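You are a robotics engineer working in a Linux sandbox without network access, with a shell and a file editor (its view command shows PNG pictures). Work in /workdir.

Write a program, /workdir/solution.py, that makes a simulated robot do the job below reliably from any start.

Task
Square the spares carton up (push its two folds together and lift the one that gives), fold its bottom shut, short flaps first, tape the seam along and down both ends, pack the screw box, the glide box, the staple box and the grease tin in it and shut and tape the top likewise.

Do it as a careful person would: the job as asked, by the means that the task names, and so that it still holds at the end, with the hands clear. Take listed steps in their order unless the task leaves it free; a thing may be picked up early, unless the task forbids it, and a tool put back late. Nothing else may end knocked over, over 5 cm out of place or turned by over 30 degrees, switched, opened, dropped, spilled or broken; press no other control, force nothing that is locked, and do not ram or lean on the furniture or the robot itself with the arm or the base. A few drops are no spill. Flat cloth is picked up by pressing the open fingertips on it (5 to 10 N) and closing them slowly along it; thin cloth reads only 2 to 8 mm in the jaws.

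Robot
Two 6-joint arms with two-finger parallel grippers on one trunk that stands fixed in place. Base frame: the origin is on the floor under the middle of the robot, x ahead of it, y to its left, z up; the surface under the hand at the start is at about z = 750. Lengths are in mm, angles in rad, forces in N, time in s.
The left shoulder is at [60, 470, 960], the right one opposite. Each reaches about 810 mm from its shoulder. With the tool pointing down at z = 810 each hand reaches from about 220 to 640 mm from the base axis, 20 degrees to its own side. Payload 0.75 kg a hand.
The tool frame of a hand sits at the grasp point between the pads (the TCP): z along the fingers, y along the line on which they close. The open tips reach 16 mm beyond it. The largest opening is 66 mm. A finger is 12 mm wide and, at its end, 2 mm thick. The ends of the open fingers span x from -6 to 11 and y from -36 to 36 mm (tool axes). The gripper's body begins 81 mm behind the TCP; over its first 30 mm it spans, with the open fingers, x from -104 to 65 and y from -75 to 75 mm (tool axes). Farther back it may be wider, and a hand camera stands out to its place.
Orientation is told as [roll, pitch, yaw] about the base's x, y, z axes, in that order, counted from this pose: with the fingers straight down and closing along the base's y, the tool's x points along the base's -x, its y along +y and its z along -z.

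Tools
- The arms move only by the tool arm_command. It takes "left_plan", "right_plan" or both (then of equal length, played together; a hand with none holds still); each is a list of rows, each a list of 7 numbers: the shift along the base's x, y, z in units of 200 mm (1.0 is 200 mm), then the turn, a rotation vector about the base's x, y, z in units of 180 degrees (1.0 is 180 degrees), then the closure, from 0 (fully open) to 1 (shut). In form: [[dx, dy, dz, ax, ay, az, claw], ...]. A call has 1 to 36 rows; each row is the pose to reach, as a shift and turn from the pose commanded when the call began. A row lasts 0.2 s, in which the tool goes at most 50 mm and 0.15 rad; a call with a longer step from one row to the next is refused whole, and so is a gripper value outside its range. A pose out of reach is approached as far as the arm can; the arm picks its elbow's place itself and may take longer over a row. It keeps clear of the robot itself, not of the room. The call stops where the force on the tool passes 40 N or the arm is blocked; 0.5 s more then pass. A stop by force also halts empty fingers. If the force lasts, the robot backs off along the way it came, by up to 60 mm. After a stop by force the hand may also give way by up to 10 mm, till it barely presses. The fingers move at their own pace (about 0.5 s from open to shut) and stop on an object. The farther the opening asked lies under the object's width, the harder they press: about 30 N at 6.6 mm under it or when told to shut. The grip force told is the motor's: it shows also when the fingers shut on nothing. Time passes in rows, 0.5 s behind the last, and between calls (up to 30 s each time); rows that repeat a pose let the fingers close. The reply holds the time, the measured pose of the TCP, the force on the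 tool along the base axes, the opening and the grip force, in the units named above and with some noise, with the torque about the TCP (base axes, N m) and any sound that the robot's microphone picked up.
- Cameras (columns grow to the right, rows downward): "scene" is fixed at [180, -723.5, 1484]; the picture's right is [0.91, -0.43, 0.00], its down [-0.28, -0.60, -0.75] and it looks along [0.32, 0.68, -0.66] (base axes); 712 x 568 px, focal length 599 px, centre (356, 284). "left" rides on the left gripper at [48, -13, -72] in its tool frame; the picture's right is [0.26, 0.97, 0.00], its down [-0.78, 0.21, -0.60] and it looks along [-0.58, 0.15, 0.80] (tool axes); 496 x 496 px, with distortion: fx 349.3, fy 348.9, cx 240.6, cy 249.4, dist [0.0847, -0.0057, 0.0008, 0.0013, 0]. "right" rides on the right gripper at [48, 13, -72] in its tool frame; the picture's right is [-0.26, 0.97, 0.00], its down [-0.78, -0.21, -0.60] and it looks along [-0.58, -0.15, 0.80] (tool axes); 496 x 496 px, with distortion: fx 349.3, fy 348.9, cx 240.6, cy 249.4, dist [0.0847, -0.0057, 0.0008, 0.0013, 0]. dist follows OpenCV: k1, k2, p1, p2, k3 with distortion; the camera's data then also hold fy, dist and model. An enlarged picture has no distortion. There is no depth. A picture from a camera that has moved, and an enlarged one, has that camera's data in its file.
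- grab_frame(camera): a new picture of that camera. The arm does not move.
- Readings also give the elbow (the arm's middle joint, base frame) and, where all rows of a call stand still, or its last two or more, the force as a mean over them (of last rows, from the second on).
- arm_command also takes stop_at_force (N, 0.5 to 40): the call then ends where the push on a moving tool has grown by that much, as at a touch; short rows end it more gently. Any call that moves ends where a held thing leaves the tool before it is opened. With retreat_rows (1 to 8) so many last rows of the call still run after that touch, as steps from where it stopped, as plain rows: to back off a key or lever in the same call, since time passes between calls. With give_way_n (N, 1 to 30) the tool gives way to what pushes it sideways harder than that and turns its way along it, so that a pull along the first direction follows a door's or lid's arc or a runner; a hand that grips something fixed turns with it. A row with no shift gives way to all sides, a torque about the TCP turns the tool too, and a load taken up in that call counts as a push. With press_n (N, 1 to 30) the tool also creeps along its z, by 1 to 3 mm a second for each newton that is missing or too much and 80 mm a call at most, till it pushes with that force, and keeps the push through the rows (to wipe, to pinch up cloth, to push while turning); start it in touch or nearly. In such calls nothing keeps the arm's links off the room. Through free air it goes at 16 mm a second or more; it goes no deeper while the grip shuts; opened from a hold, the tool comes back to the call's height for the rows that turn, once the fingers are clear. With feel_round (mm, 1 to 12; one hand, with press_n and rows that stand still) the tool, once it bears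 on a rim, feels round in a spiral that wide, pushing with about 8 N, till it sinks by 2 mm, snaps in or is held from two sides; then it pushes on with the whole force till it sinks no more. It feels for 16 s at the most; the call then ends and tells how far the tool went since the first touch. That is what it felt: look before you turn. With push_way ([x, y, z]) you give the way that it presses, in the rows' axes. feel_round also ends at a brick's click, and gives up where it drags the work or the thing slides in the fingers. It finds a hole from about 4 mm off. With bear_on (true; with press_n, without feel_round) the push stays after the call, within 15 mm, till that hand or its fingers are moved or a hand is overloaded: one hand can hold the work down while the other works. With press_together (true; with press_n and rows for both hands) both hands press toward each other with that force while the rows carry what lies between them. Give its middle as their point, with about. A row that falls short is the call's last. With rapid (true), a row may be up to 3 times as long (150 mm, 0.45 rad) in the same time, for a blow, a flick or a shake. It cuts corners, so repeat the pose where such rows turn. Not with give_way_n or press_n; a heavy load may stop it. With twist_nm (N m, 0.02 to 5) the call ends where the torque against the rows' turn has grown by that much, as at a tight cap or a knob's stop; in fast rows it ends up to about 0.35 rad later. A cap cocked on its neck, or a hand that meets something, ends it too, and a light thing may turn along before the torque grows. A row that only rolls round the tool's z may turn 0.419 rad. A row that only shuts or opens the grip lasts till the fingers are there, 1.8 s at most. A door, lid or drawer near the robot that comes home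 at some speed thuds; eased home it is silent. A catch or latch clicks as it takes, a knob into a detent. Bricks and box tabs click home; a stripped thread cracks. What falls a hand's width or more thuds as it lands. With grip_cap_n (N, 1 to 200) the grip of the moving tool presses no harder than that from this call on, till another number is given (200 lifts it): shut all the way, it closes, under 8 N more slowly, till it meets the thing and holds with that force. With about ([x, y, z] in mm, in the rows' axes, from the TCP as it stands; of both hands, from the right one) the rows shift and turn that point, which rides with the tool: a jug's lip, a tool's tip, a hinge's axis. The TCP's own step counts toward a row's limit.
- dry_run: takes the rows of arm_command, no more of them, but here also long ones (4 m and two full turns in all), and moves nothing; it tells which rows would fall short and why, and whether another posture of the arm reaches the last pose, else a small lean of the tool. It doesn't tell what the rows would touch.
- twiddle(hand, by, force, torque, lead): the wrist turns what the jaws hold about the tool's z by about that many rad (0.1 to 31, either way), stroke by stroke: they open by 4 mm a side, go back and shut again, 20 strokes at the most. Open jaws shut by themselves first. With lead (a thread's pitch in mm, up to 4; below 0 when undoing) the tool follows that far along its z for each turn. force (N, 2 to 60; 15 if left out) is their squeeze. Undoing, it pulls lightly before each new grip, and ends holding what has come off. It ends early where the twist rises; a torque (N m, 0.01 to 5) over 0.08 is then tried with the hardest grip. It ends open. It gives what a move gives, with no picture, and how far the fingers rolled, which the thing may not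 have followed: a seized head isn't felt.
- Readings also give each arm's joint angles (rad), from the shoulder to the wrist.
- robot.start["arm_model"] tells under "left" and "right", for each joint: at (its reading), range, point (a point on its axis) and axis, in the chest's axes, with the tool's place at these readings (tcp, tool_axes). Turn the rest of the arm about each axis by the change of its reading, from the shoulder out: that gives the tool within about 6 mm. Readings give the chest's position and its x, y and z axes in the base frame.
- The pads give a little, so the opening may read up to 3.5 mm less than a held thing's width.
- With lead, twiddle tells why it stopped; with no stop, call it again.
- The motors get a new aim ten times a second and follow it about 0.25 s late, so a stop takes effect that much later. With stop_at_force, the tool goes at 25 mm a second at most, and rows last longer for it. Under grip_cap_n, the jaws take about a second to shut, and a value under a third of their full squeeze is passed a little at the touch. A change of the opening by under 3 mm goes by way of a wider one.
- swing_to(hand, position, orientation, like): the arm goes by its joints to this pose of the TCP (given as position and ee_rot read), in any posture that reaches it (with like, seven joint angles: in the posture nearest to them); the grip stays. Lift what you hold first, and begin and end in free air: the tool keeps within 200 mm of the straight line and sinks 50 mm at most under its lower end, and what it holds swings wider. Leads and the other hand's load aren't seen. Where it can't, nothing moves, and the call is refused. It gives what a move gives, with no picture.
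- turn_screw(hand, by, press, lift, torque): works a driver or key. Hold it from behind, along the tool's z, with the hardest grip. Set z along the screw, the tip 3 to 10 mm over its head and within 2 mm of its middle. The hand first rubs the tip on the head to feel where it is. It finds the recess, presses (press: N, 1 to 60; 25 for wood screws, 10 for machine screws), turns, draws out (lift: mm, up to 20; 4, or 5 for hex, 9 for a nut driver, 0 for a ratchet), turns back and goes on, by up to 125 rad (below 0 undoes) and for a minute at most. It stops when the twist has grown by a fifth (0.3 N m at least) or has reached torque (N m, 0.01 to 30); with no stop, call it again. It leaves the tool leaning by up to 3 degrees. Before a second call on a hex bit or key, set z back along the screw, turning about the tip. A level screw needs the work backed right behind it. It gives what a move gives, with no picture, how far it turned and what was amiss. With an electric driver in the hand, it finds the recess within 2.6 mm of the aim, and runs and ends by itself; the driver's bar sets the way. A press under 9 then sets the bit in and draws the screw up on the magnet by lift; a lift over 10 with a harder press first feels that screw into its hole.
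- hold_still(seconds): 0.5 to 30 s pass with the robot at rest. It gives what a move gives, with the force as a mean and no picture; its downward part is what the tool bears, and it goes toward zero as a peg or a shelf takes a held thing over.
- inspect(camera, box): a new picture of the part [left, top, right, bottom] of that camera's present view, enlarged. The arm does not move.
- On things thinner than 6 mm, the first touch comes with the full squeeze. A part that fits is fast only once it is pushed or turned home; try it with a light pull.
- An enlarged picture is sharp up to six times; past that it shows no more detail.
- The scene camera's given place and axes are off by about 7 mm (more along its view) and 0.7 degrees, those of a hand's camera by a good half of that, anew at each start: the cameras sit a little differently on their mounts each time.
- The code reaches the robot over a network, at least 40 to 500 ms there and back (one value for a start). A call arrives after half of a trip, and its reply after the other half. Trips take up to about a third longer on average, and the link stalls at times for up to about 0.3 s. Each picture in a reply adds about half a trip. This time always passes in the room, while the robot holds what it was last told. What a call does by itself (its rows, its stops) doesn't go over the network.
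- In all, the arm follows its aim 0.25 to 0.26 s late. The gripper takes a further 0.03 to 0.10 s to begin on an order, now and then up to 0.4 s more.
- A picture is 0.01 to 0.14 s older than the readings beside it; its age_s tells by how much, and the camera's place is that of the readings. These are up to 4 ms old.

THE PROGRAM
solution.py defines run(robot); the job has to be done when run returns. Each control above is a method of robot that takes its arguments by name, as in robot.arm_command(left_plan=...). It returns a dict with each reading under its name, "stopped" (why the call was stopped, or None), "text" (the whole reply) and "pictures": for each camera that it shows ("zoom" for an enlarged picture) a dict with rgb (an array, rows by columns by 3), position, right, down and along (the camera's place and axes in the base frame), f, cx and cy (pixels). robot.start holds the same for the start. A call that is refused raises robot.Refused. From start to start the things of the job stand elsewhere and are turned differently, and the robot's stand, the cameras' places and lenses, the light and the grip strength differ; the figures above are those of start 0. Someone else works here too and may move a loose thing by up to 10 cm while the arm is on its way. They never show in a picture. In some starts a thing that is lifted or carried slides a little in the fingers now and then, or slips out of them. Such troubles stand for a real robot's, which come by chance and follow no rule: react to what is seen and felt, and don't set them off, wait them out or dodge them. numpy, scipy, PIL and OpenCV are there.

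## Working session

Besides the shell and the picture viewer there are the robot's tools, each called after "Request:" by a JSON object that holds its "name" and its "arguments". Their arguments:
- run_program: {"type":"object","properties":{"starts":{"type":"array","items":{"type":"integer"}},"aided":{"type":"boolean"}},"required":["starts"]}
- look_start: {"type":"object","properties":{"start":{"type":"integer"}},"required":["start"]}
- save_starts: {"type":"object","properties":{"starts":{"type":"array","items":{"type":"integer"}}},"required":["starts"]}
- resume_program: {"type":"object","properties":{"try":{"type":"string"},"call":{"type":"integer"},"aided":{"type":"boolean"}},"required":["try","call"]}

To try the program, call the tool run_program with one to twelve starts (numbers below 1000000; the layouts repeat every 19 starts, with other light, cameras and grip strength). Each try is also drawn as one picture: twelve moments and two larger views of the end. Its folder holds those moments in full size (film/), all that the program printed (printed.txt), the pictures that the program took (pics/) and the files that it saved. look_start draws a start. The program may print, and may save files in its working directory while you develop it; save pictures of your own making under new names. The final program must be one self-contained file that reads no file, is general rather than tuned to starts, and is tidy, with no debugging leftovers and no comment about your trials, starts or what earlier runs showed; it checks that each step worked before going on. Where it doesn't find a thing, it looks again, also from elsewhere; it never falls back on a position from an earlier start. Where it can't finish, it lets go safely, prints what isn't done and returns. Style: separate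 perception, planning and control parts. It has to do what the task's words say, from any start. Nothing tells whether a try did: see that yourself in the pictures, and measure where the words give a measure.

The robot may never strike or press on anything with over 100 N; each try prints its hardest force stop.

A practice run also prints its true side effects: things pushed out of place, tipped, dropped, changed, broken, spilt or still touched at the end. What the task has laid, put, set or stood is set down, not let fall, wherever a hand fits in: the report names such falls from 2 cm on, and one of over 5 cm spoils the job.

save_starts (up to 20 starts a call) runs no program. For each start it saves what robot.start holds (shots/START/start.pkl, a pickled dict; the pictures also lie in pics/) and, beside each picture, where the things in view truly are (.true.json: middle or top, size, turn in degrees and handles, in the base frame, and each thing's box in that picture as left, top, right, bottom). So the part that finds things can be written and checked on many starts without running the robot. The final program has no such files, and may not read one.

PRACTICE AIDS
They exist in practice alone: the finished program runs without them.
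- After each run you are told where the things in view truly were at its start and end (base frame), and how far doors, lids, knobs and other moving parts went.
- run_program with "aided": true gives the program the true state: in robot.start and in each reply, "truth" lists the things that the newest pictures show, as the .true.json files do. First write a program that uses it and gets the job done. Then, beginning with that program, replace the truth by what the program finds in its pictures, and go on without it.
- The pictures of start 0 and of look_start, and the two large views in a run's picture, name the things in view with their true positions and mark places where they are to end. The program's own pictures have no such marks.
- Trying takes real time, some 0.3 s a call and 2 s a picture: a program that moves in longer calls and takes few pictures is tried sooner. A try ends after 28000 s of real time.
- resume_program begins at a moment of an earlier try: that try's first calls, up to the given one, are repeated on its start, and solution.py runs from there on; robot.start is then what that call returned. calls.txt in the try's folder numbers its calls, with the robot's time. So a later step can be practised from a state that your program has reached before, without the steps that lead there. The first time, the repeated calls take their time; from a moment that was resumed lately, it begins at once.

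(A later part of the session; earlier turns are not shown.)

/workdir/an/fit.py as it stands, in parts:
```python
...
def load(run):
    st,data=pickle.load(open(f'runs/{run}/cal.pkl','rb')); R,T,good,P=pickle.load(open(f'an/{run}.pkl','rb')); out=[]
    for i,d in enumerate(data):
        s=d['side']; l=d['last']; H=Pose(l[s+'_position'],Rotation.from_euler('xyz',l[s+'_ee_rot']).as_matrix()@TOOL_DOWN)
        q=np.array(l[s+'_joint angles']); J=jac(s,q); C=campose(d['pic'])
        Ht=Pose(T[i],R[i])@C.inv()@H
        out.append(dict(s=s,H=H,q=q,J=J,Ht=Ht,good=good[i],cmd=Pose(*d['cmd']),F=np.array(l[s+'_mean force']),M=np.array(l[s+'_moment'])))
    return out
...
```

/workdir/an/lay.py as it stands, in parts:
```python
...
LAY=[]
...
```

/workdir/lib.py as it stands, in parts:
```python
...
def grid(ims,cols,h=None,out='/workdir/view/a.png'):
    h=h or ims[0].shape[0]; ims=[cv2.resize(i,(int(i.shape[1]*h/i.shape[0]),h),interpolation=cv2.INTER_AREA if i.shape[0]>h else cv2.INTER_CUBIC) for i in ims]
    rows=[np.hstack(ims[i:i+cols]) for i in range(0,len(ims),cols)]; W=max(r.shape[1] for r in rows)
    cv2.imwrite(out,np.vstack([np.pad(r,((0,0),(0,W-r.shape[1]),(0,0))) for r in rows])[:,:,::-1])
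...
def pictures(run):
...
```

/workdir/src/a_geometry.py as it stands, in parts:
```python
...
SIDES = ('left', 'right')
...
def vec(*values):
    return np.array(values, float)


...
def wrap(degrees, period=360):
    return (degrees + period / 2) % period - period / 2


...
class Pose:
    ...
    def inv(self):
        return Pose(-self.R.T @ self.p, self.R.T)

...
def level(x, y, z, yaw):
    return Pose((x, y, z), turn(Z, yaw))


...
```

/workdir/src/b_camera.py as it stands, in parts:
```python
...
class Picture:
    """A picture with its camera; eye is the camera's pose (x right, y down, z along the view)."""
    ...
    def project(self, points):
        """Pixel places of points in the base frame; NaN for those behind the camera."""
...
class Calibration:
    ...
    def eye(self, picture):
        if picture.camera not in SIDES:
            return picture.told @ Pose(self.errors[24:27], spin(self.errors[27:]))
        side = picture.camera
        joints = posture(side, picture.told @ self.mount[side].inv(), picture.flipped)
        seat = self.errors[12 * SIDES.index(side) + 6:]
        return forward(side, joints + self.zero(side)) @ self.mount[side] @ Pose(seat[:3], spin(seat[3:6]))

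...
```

View /workdir/view/a.png

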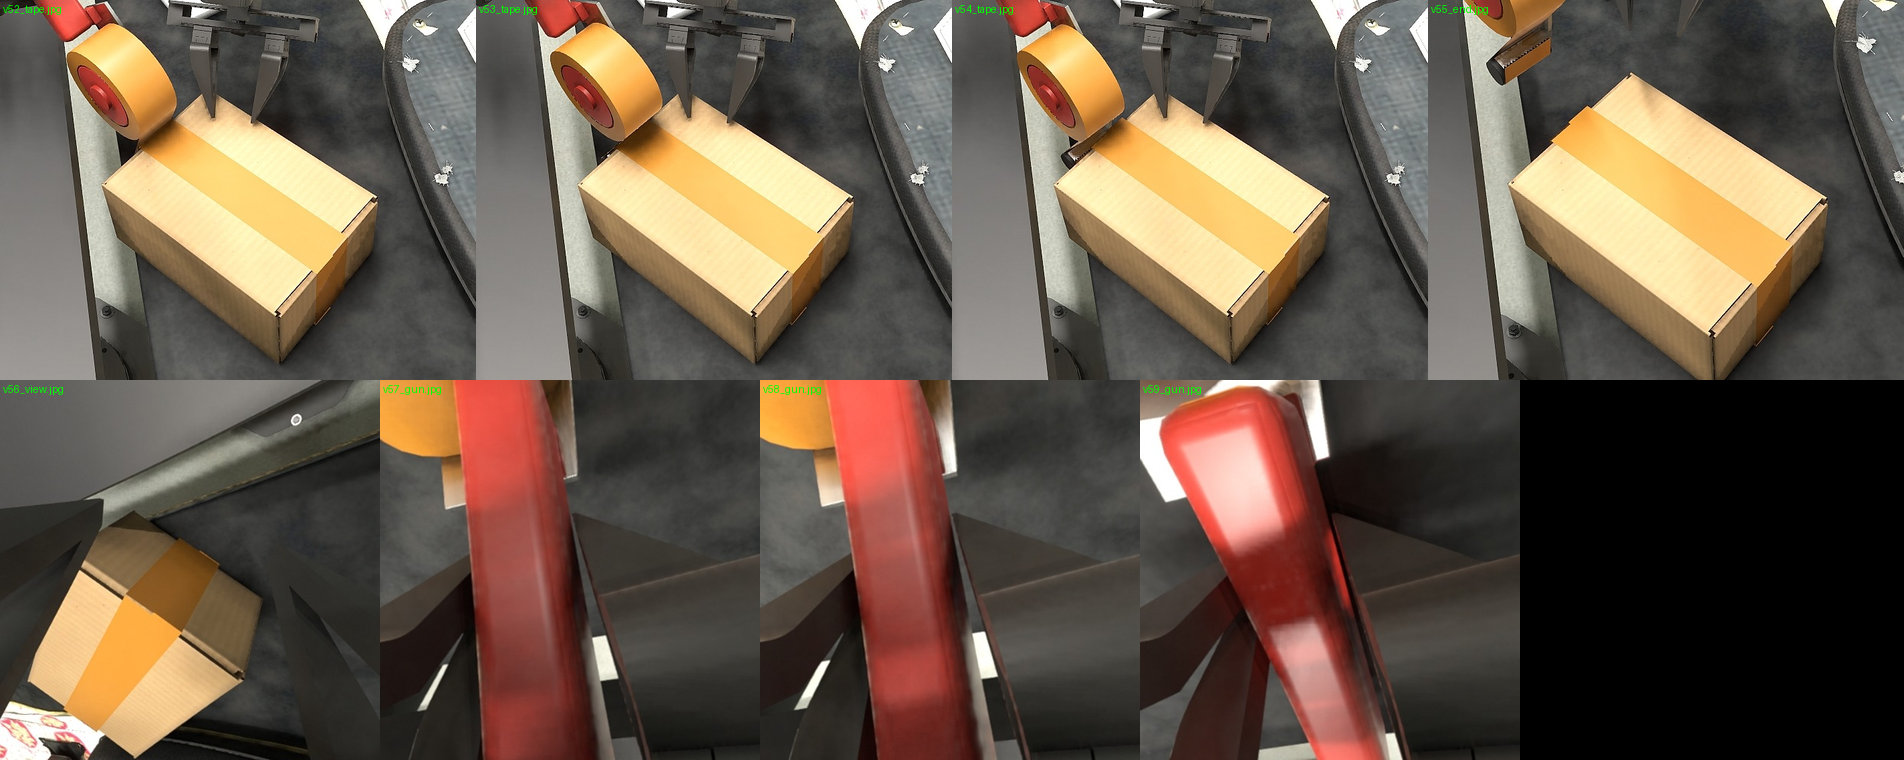

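```bash
cd /workdir
cat > /tmp/q.py <<'E'
exec(open('an/lay.py').read().split("if __name__")[0])
for n,T in enumerate(LAY):
    c=T['spares carton']; K=level(*c['centre'],c['yaw'])
    print(n,{k:(K.inv()@vec(*T[k]['centre']))[:2].round().tolist() for k in ('left wall','right wall','left bottom flap','chair seat') if k in T}, T['chair seat']['size'] if 'chair seat' in T else '',T['chair seat']['centre'] if 'chair seat' in T else '')
P=pictures('057_start6'); grid([p.rgb for p in P[1:18]],6,300)
E
python3 /tmp/q.py
```

```text
0 {'left wall': [-36.0, 0.0], 'right wall': [185.0, 0.0], 'left bottom flap': [-35.0, -82.0]}  
1 {'left wall': [-35.0, 0.0], 'left bottom flap': [-35.0, -82.0]}  
2 {'left wall': [-35.0, -1.0], 'left bottom flap': [-36.0, -83.0]}  
3 {'left wall': [-35.0, -0.0], 'right wall': [185.0, 2.0], 'left bottom flap': [-34.0, -82.0]}  
4 {'left wall': [-35.0, 0.0], 'right wall': [185.0, -2.0], 'left bottom flap': [-35.0, -82.0]}  
5 {'left wall': [-35.0, 0.0], 'left bottom flap': [-36.0, -83.0]}  
6 {'left wall': [-35.0, 0.0], 'right wall': [185.0, 0.0], 'left bottom flap': [-35.0, -82.0]}  
7 {'left wall': [-35.0, 1.0], 'left bottom flap': [-36.0, -82.0]}  
8 {'left wall': [-35.0, -1.0], 'left bottom flap': [-35.0, -83.0]}  
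9 {'left wall': [-35.0, 0.0], 'left bottom flap': [-35.0, -82.0]}  
10 {'left wall': [-35.0, 0.0], 'left bottom flap': [-36.0, -83.0]}  
11 {'left wall': [-35.0, -0.0], 'left bottom flap': [-34.0, -82.0]}  
12 {'left wall': [-36.0, -0.0], 'left bottom flap': [-35.0, -82.0]}  
13 {'left wall': [-35.0, -1.0], 'left bottom flap': [-34.0, -82.0]}  
14 {'left wall': [-35.0, 1.0], 'left bottom flap': [-35.0, -82.0]}  
15 {'left wall': [-35.0, -0.0], 'right wall': [186.0, 2.0], 'left bottom flap': [-34.0, -83.0]}  
16 {'left wall': [-35.0, 0.0], 'left bottom flap': [-35.0, -83.0]}  
17 {'left wall': [-35.0, 0.0], 'left bottom flap': [-35.0, -82.0]}  
18 {'left wall': [-34.0, -0.0], 'left bottom flap': [-36.0, -82.0]}  
```

View /workdir/view/a.png

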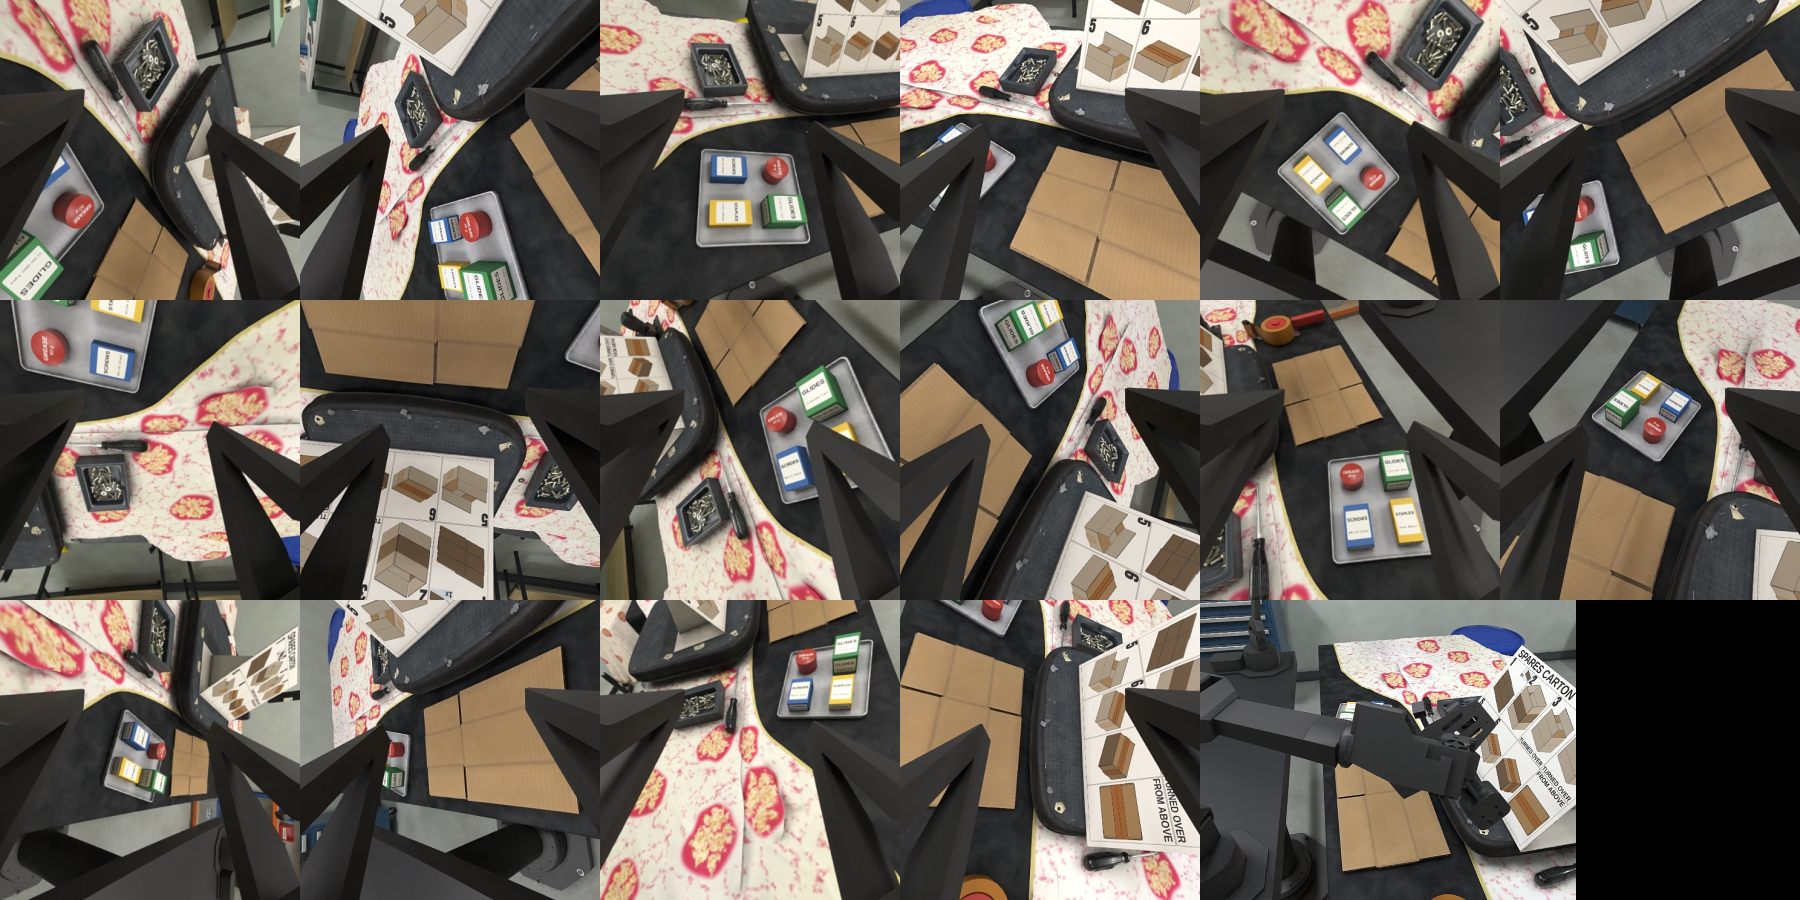

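```bash
cd /workdir && cat > /tmp/q.py <<'E'
exec(open('an/lay.py').read().split("if __name__")[0])
def hs(px):
    m=np.median(px,0); h=cv2.cvtColor(m.reshape(1,1,3).astype(np.float32)/255,cv2.COLOR_RGB2HSV)[0,0]; return '%3d/%.2f/%3d'%(wrap(h[0]-100)+100,h[1],h[2]*255)
for n,T in enumerate(LAY):
    S=pickle.load(open(f'shots/{n}/start.pkl','rb')); c=T['spares carton']; K=level(*c['centre'][:2],760,c['yaw'])
    out=[]
    for cam in ('left','right','scene'):
        P=Picture(S['pictures'][cam],cam); pts=K@np.array([(a,b,0) for a in range(-70,220,10) for b in range(-90,90,10)])
        uv=P.project(pts); ok=np.isfinite(uv).all(1)&(uv>0).all(1)&(uv[:,0]<P.rgb.shape[1]-1)&(uv[:,1]<P.rgb.shape[0]-1); px=P.rgb[uv[ok,1].astype(int),uv[ok,0].astype(int)].astype(float)
        px=px[px[:,0]>px[:,2]*1.25]
        hsv=cv2.cvtColor(P.rgb,cv2.COLOR_RGB2HSV).reshape(-1,3); g=P.rgb.reshape(-1,3)[(hsv[:,1]<55)&(hsv[:,2]>25)&(hsv[:,2]<110)].astype(float); g=np.median(g/g[:,1:2],0)
        out.append((hs(px) if len(px)>15 else ' '*12)+' g%.2f,%.2f'%(g[0],g[2]))
    print(n,' | '.join(out))
P=pictures('069')
v=[p for p in P if p.camera in SIDES]
grid([v[0].rgb,v[1].rgb,pictures('057_start6')[5].rgb],3,660)
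E
python3 /tmp/q.py
```

```text
0              g0.96,1.00 |  33/0.43/232 g1.00,0.97 |  32/0.47/190 g1.04,0.95
1              g0.92,1.05 |  34/0.37/175 g0.95,1.04 |  35/0.37/142 g0.94,1.06
2              g0.97,1.00 |  37/0.39/173 g0.95,0.99 |  32/0.42/143 g0.98,1.01
3              g1.00,0.95 |  33/0.45/200 g1.00,0.94 |  32/0.46/163 g1.01,0.96
4              g1.05,0.95 |  31/0.47/202 g1.04,0.96 |  33/0.46/199 g1.03,0.96
5              g1.00,0.98 |  34/0.41/186 g0.98,0.98 |  31/0.46/167 g1.04,0.98
6              g1.00,0.98 |  32/0.43/151 g1.00,1.00 |  33/0.40/158 g0.97,1.03
7              g0.95,0.98 |  31/0.45/143 g1.00,1.00 |  34/0.41/160 g0.98,1.02
8  33/0.41/134 g0.95,1.00 |  37/0.36/152 g0.93,1.04 |  32/0.46/100 g1.00,1.00
9              g0.97,1.00 |  32/0.45/212 g1.03,0.98 |  33/0.45/125 g1.00,1.00
10              g0.94,0.91 |  35/0.44/195 g0.98,0.96 |  32/0.45/139 g1.00,0.98
11              g0.93,1.00 |  33/0.45/145 g0.97,0.98 |  31/0.45/152 g1.02,0.98
12              g0.95,0.94 |  33/0.43/211 g1.00,0.96 |  34/0.44/149 g1.00,0.98
13              g0.96,1.08 |  30/0.38/174 g0.98,1.07 |  30/0.39/141 g0.99,1.08
14              g0.97,1.00 |  32/0.43/210 g1.03,0.96 |  31/0.46/160 g1.03,0.99
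15              g0.90,1.00 |  32/0.46/160 g1.03,0.96 |  34/0.43/155 g1.00,1.00
16              g0.96,0.97 |  33/0.44/177 g1.00,0.97 |  32/0.43/153 g1.00,1.00
17  33/0.42/182 g0.99,1.00 |  32/0.43/192 g1.00,1.00 |  30/0.45/200 g1.06,0.99
18              g0.93,1.00 |  35/0.43/188 g0.97,0.97 |  40/0.37/157 g0.91,1.02
```

View /workdir/view/a.png

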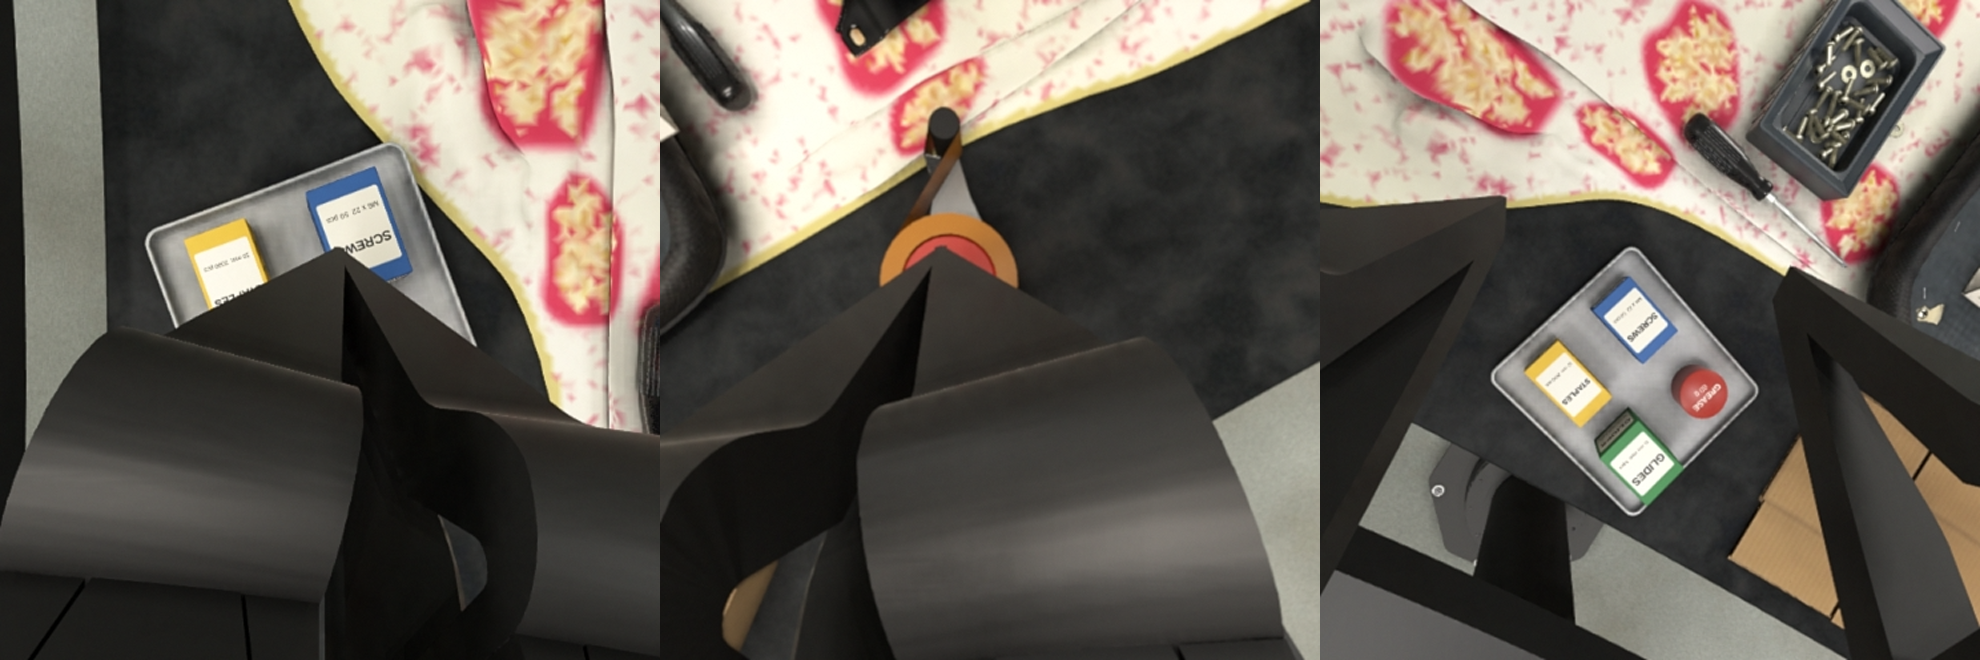

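```bash
cd /workdir && cat > /tmp/q.py <<'E'
exec(open('an/lay.py').read().split("if __name__")[0])
print({k:v['size'] for k,v in LAY[3].items()})
P=pictures('069'); T={}
for p in P: T.update(p.truth)
print({k:v['size'] for k,v in T.items()}); print(T['chair seat'],T['red tape gun'])
for run in ('057_start6','057_start3'):
  P=pictures(run); out=[]
  for p in P[1:17]:
    hsv=cv2.cvtColor(p.rgb,cv2.COLOR_RGB2HSV).reshape(-1,3); g=p.rgb.reshape(-1,3)[(hsv[:,1]<55)&(hsv[:,2]>25)&(hsv[:,2]<110)].astype(float); m=g.mean(0)
    out.append('%s%.2f,%.2f,%d'%(p.camera[0],m[0]/m[1],m[2]/m[1],m[1]))
  print(' '.join(out))
for n in ('screw box','glide box','staple box','grease tin'):
  out=[]
  for k in range(19):
    S=pickle.load(open(f'shots/{k}/start.pkl','rb')); 
    for cam in ('left','scene'):
      j=json.load(open(glob.glob(f'shots/{k}/pics/*{cam}.true.json')[0])); j=j if isinstance(j,list) else j.get('things',j)
      for t in j:
        if t['name']==n:
            b=[int(v) for v in [t[x] for x in t if 'box' in x][0]]; im=S['pictures'][cam]['rgb'][max(0,b[1]):b[3],max(0,b[0]):b[2]]
            if im.size<300: continue
            h=cv2.cvtColor(im.astype(np.float32)/255,cv2.COLOR_RGB2HSV).reshape(-1,3); h=h[(h[:,1]>.45)&(h[:,2]>.15)]
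            if len(h)>60: out.append(np.r_[np.median(wrap(h[:,0]-100)+100),np.percentile(h[:,1],70),np.percentile(h[:,2],70)])
  print(n,len(out),np.percentile(out,[5,50,95],axis=0).T.round(2).tolist())
ims=[]
for run in ('059','060','058'):
  try:
    for p in pictures(run):
        if p.camera=='right' and 'red tape gun' in p.truth and p.truth['red tape gun']['tilt']<3: ims.append(p.rgb); print(run,p.eye.p)
  except Exception as e: print(e)
grid(ims[-3:],3,700)
E
python3 /tmp/q.py
```

```text
Traceback (most recent call last):
  File "/tmp/q.py", line 2, in <module>
    print({k:v['size'] for k,v in LAY[3].items()})
             ~^^^^^^^^
KeyError: 'size'
```

View /workdir/view/a.png

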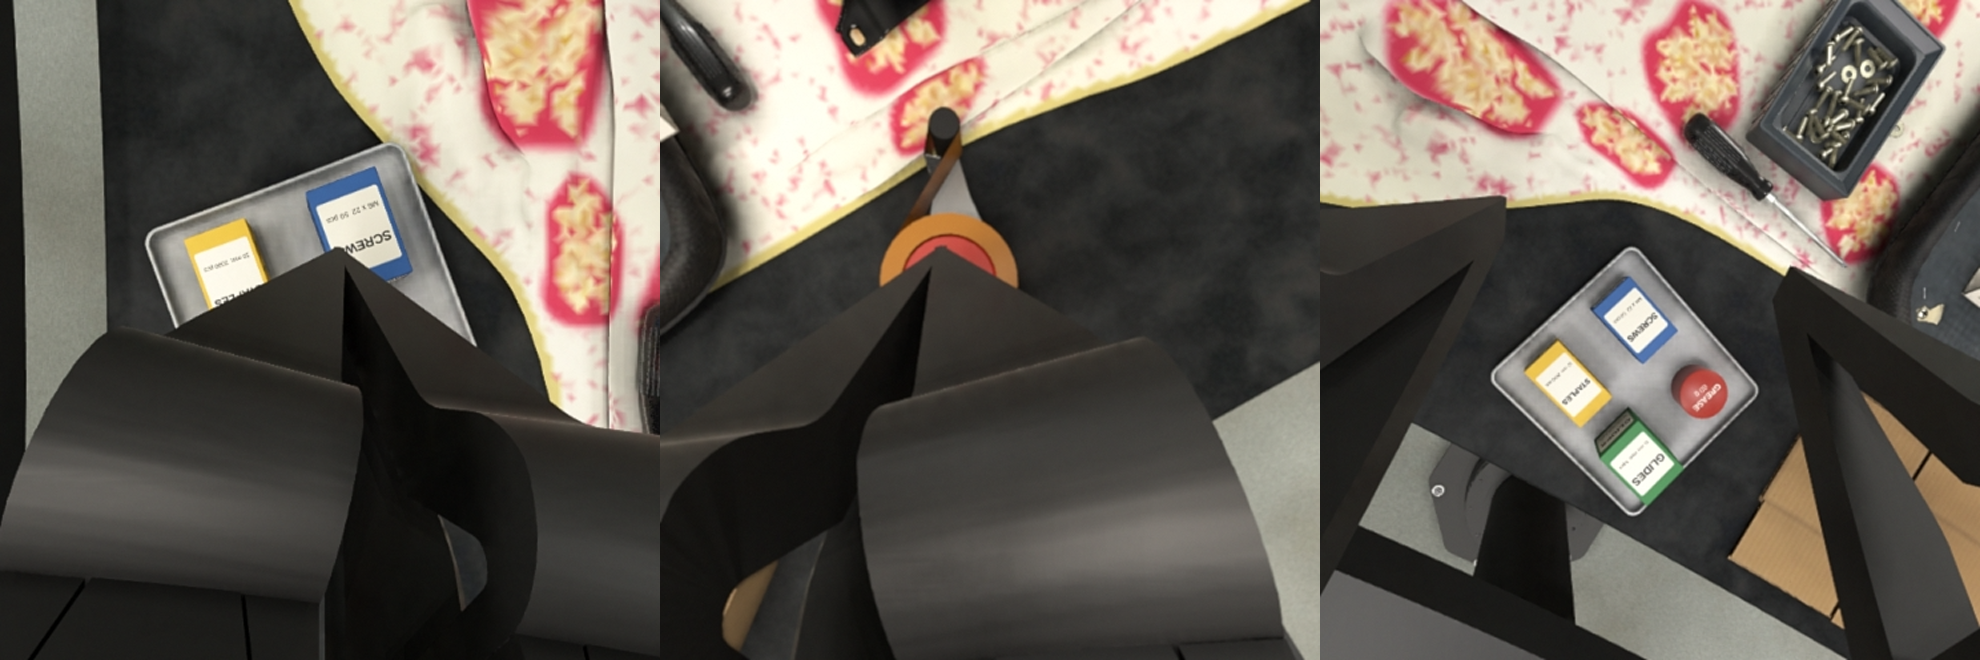

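```bash
cd /workdir && sed -i "2d; s/{k:v\['size'\] for k,v in T.items()}/{k:v.get('size') for k,v in T.items()}/" /tmp/q.py && python3 /tmp/q.py
```

```text
{'spares carton': [220.0, 96.0, 4.0], 'screw box': [50.0, 75.0, 35.0], 'glide box': [52.0, 70.0, 55.0], 'staple box': [45.0, 80.0, 28.0], 'grease tin': [52.0, 52.0, 40.0], 'left top flap': None, 'right top flap': None, 'right wall': None, 'left wall': None, 'front top flap': None, 'left bottom flap': None, 'back top flap': None, 'back wall': None, 'front bottom flap': None, 'back bottom flap': None, 'red tape gun': [307.0, 125.0, 58.0], 'inside': [208.0, 138.0], 'right bottom flap': None, 'picking tray': [200.0, 220.0, 14.0], 'carton leaflet': [420.0, 193.0, 265.0], 'screw': [11.0, 11.0, 26.0], 'flat screwdriver': [212.0, 33.0, 28.0], 'chair seat': [473.0, 519.0, 80.0], 'rocking housing': None}
{'name': 'chair seat', 'centre': [778.0, -168.0, 790.0], 'size': [473.0, 519.0, 80.0], 'yaw': -90.0, 'tilt': 0, 'foot_top_z': [750.0, 830.0]} {'name': 'red tape gun', 'centre': [409.0, -541.0, 779.0], 'size': [307.0, 125.0, 58.0], 'yaw': 0.0, 'tilt': 0, 'foot_top_z': [750.0, 808.0], 'handles': [[316.0, -558.0, 779.0]]}
l1.01,0.95,48 r0.99,0.99,52 l1.00,0.96,49 r1.00,0.99,51 l1.01,0.96,51 r1.00,1.00,48 l1.00,0.94,50 r1.00,0.98,44 l1.01,0.95,52 r0.99,1.00,48 l1.02,0.97,49 r1.00,1.00,45 l1.02,0.96,50 r1.00,1.00,49 l1.02,0.96,51 r1.00,1.00,49
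l1.00,0.94,55 r1.01,0.95,54 l1.00,0.95,48 r1.01,0.94,48 l1.00,0.95,48 r1.01,0.95,45 l0.99,0.93,50 r1.01,0.94,40 l1.00,0.94,52 r1.00,0.95,48 l1.01,0.95,50 r1.01,0.95,48 l1.01,0.94,48 r1.02,0.94,46 l1.00,0.93,44 r1.02,0.94,47Traceback (most recent call last):
  File "/tmp/q.py", line 19, in <module>
    b=[int(v) for v in [t[x] for x in t if 'box' in x][0]]; im=S['pictures'][cam]['rgb'][max(0,b[1]):b[3],max(0,b[0]):b[2]]
                       ~~~~~~~~~~~~~~~~~~~~~~~~~~~~~~~^^^
IndexError: list index out of range
```

```bash
cd /workdir && head -c 500 shots/3/pics/*left.true.json; echo; python3 - <<'E'
s=open('/tmp/q.py').read()
s=s.replace("[t[x] for x in t if 'box' in x][0]","[v for x,v in t.items() if isinstance(v,list) and len(v)==4][0]")
s=s.replace("print(' '.join(out))","").replace("print({k:v.get","0 and print({k:v.get").replace("; print(T['chair","; 0 and print(T['chair")
open('/tmp/q.py','w').write(s)
E
python3 /tmp/q.py
```

```text
{"time_s": 0.0, "things": [{"name": "spares carton", "centre": [350.0, -94.0, 752.0], "size": [220.0, 96.0, 4.0], "yaw": -89.0, "tilt": 0, "foot_top_z": [750.0, 754.0], "box": [-10, -14, 3, 56]}, {"name": "screw box", "centre": [411.0, 369.0, 771.0], "size": [50.0, 75.0, 35.0], "yaw": -161.0, "tilt": 0, "foot_top_z": [754.0, 789.0], "box": [314, 151, 403, 213]}, {"name": "spares carton inside", "top": [308.0, -95.0, 828.0], "size": [208.0, 138.0], "yaw": -89.0}, {"name": "glide box", "centre": [Traceback (most recent call last):
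  File "/tmp/q.py", line 19, in <module>
    b=[int(v) for v in [v for x,v in t.items() if isinstance(v,list) and len(v)==4][0]]; im=S['pictures'][cam]['rgb'][max(0,b[1]):b[3],max(0,b[0]):b[2]]
                       ~~~~~~~~~~~~~~~~~~~~~~~~~~~~~~~~~~~~~~~~~~~~~~~~~~~~~~~~~~~~^^^
IndexError: list index out of range
```

```bash
cd /workdir && sed -i "s/if t\['name'\]==n:/if t['name']==n and 'box' in t:/" /tmp/q.py && python3 /tmp/q.py
```

```text
screw box 35 [[215.36, 217.14, 218.65], [0.55, 0.61, 0.66], [0.45, 0.6, 0.71]]
glide box 33 [[64.03, 131.25, 138.37], [0.47, 0.5, 0.6], [0.31, 0.48, 0.59]]
staple box 37 [[41.2, 44.62, 49.09], [0.6, 0.68, 0.71], [0.58, 0.84, 1.0]]
grease tin 34 [[2.14, 4.11, 5.33], [0.6, 0.65, 0.7], [0.46, 0.62, 0.76]]
060 [ 408.38 -539.13 1164.34]
list index out of range
```

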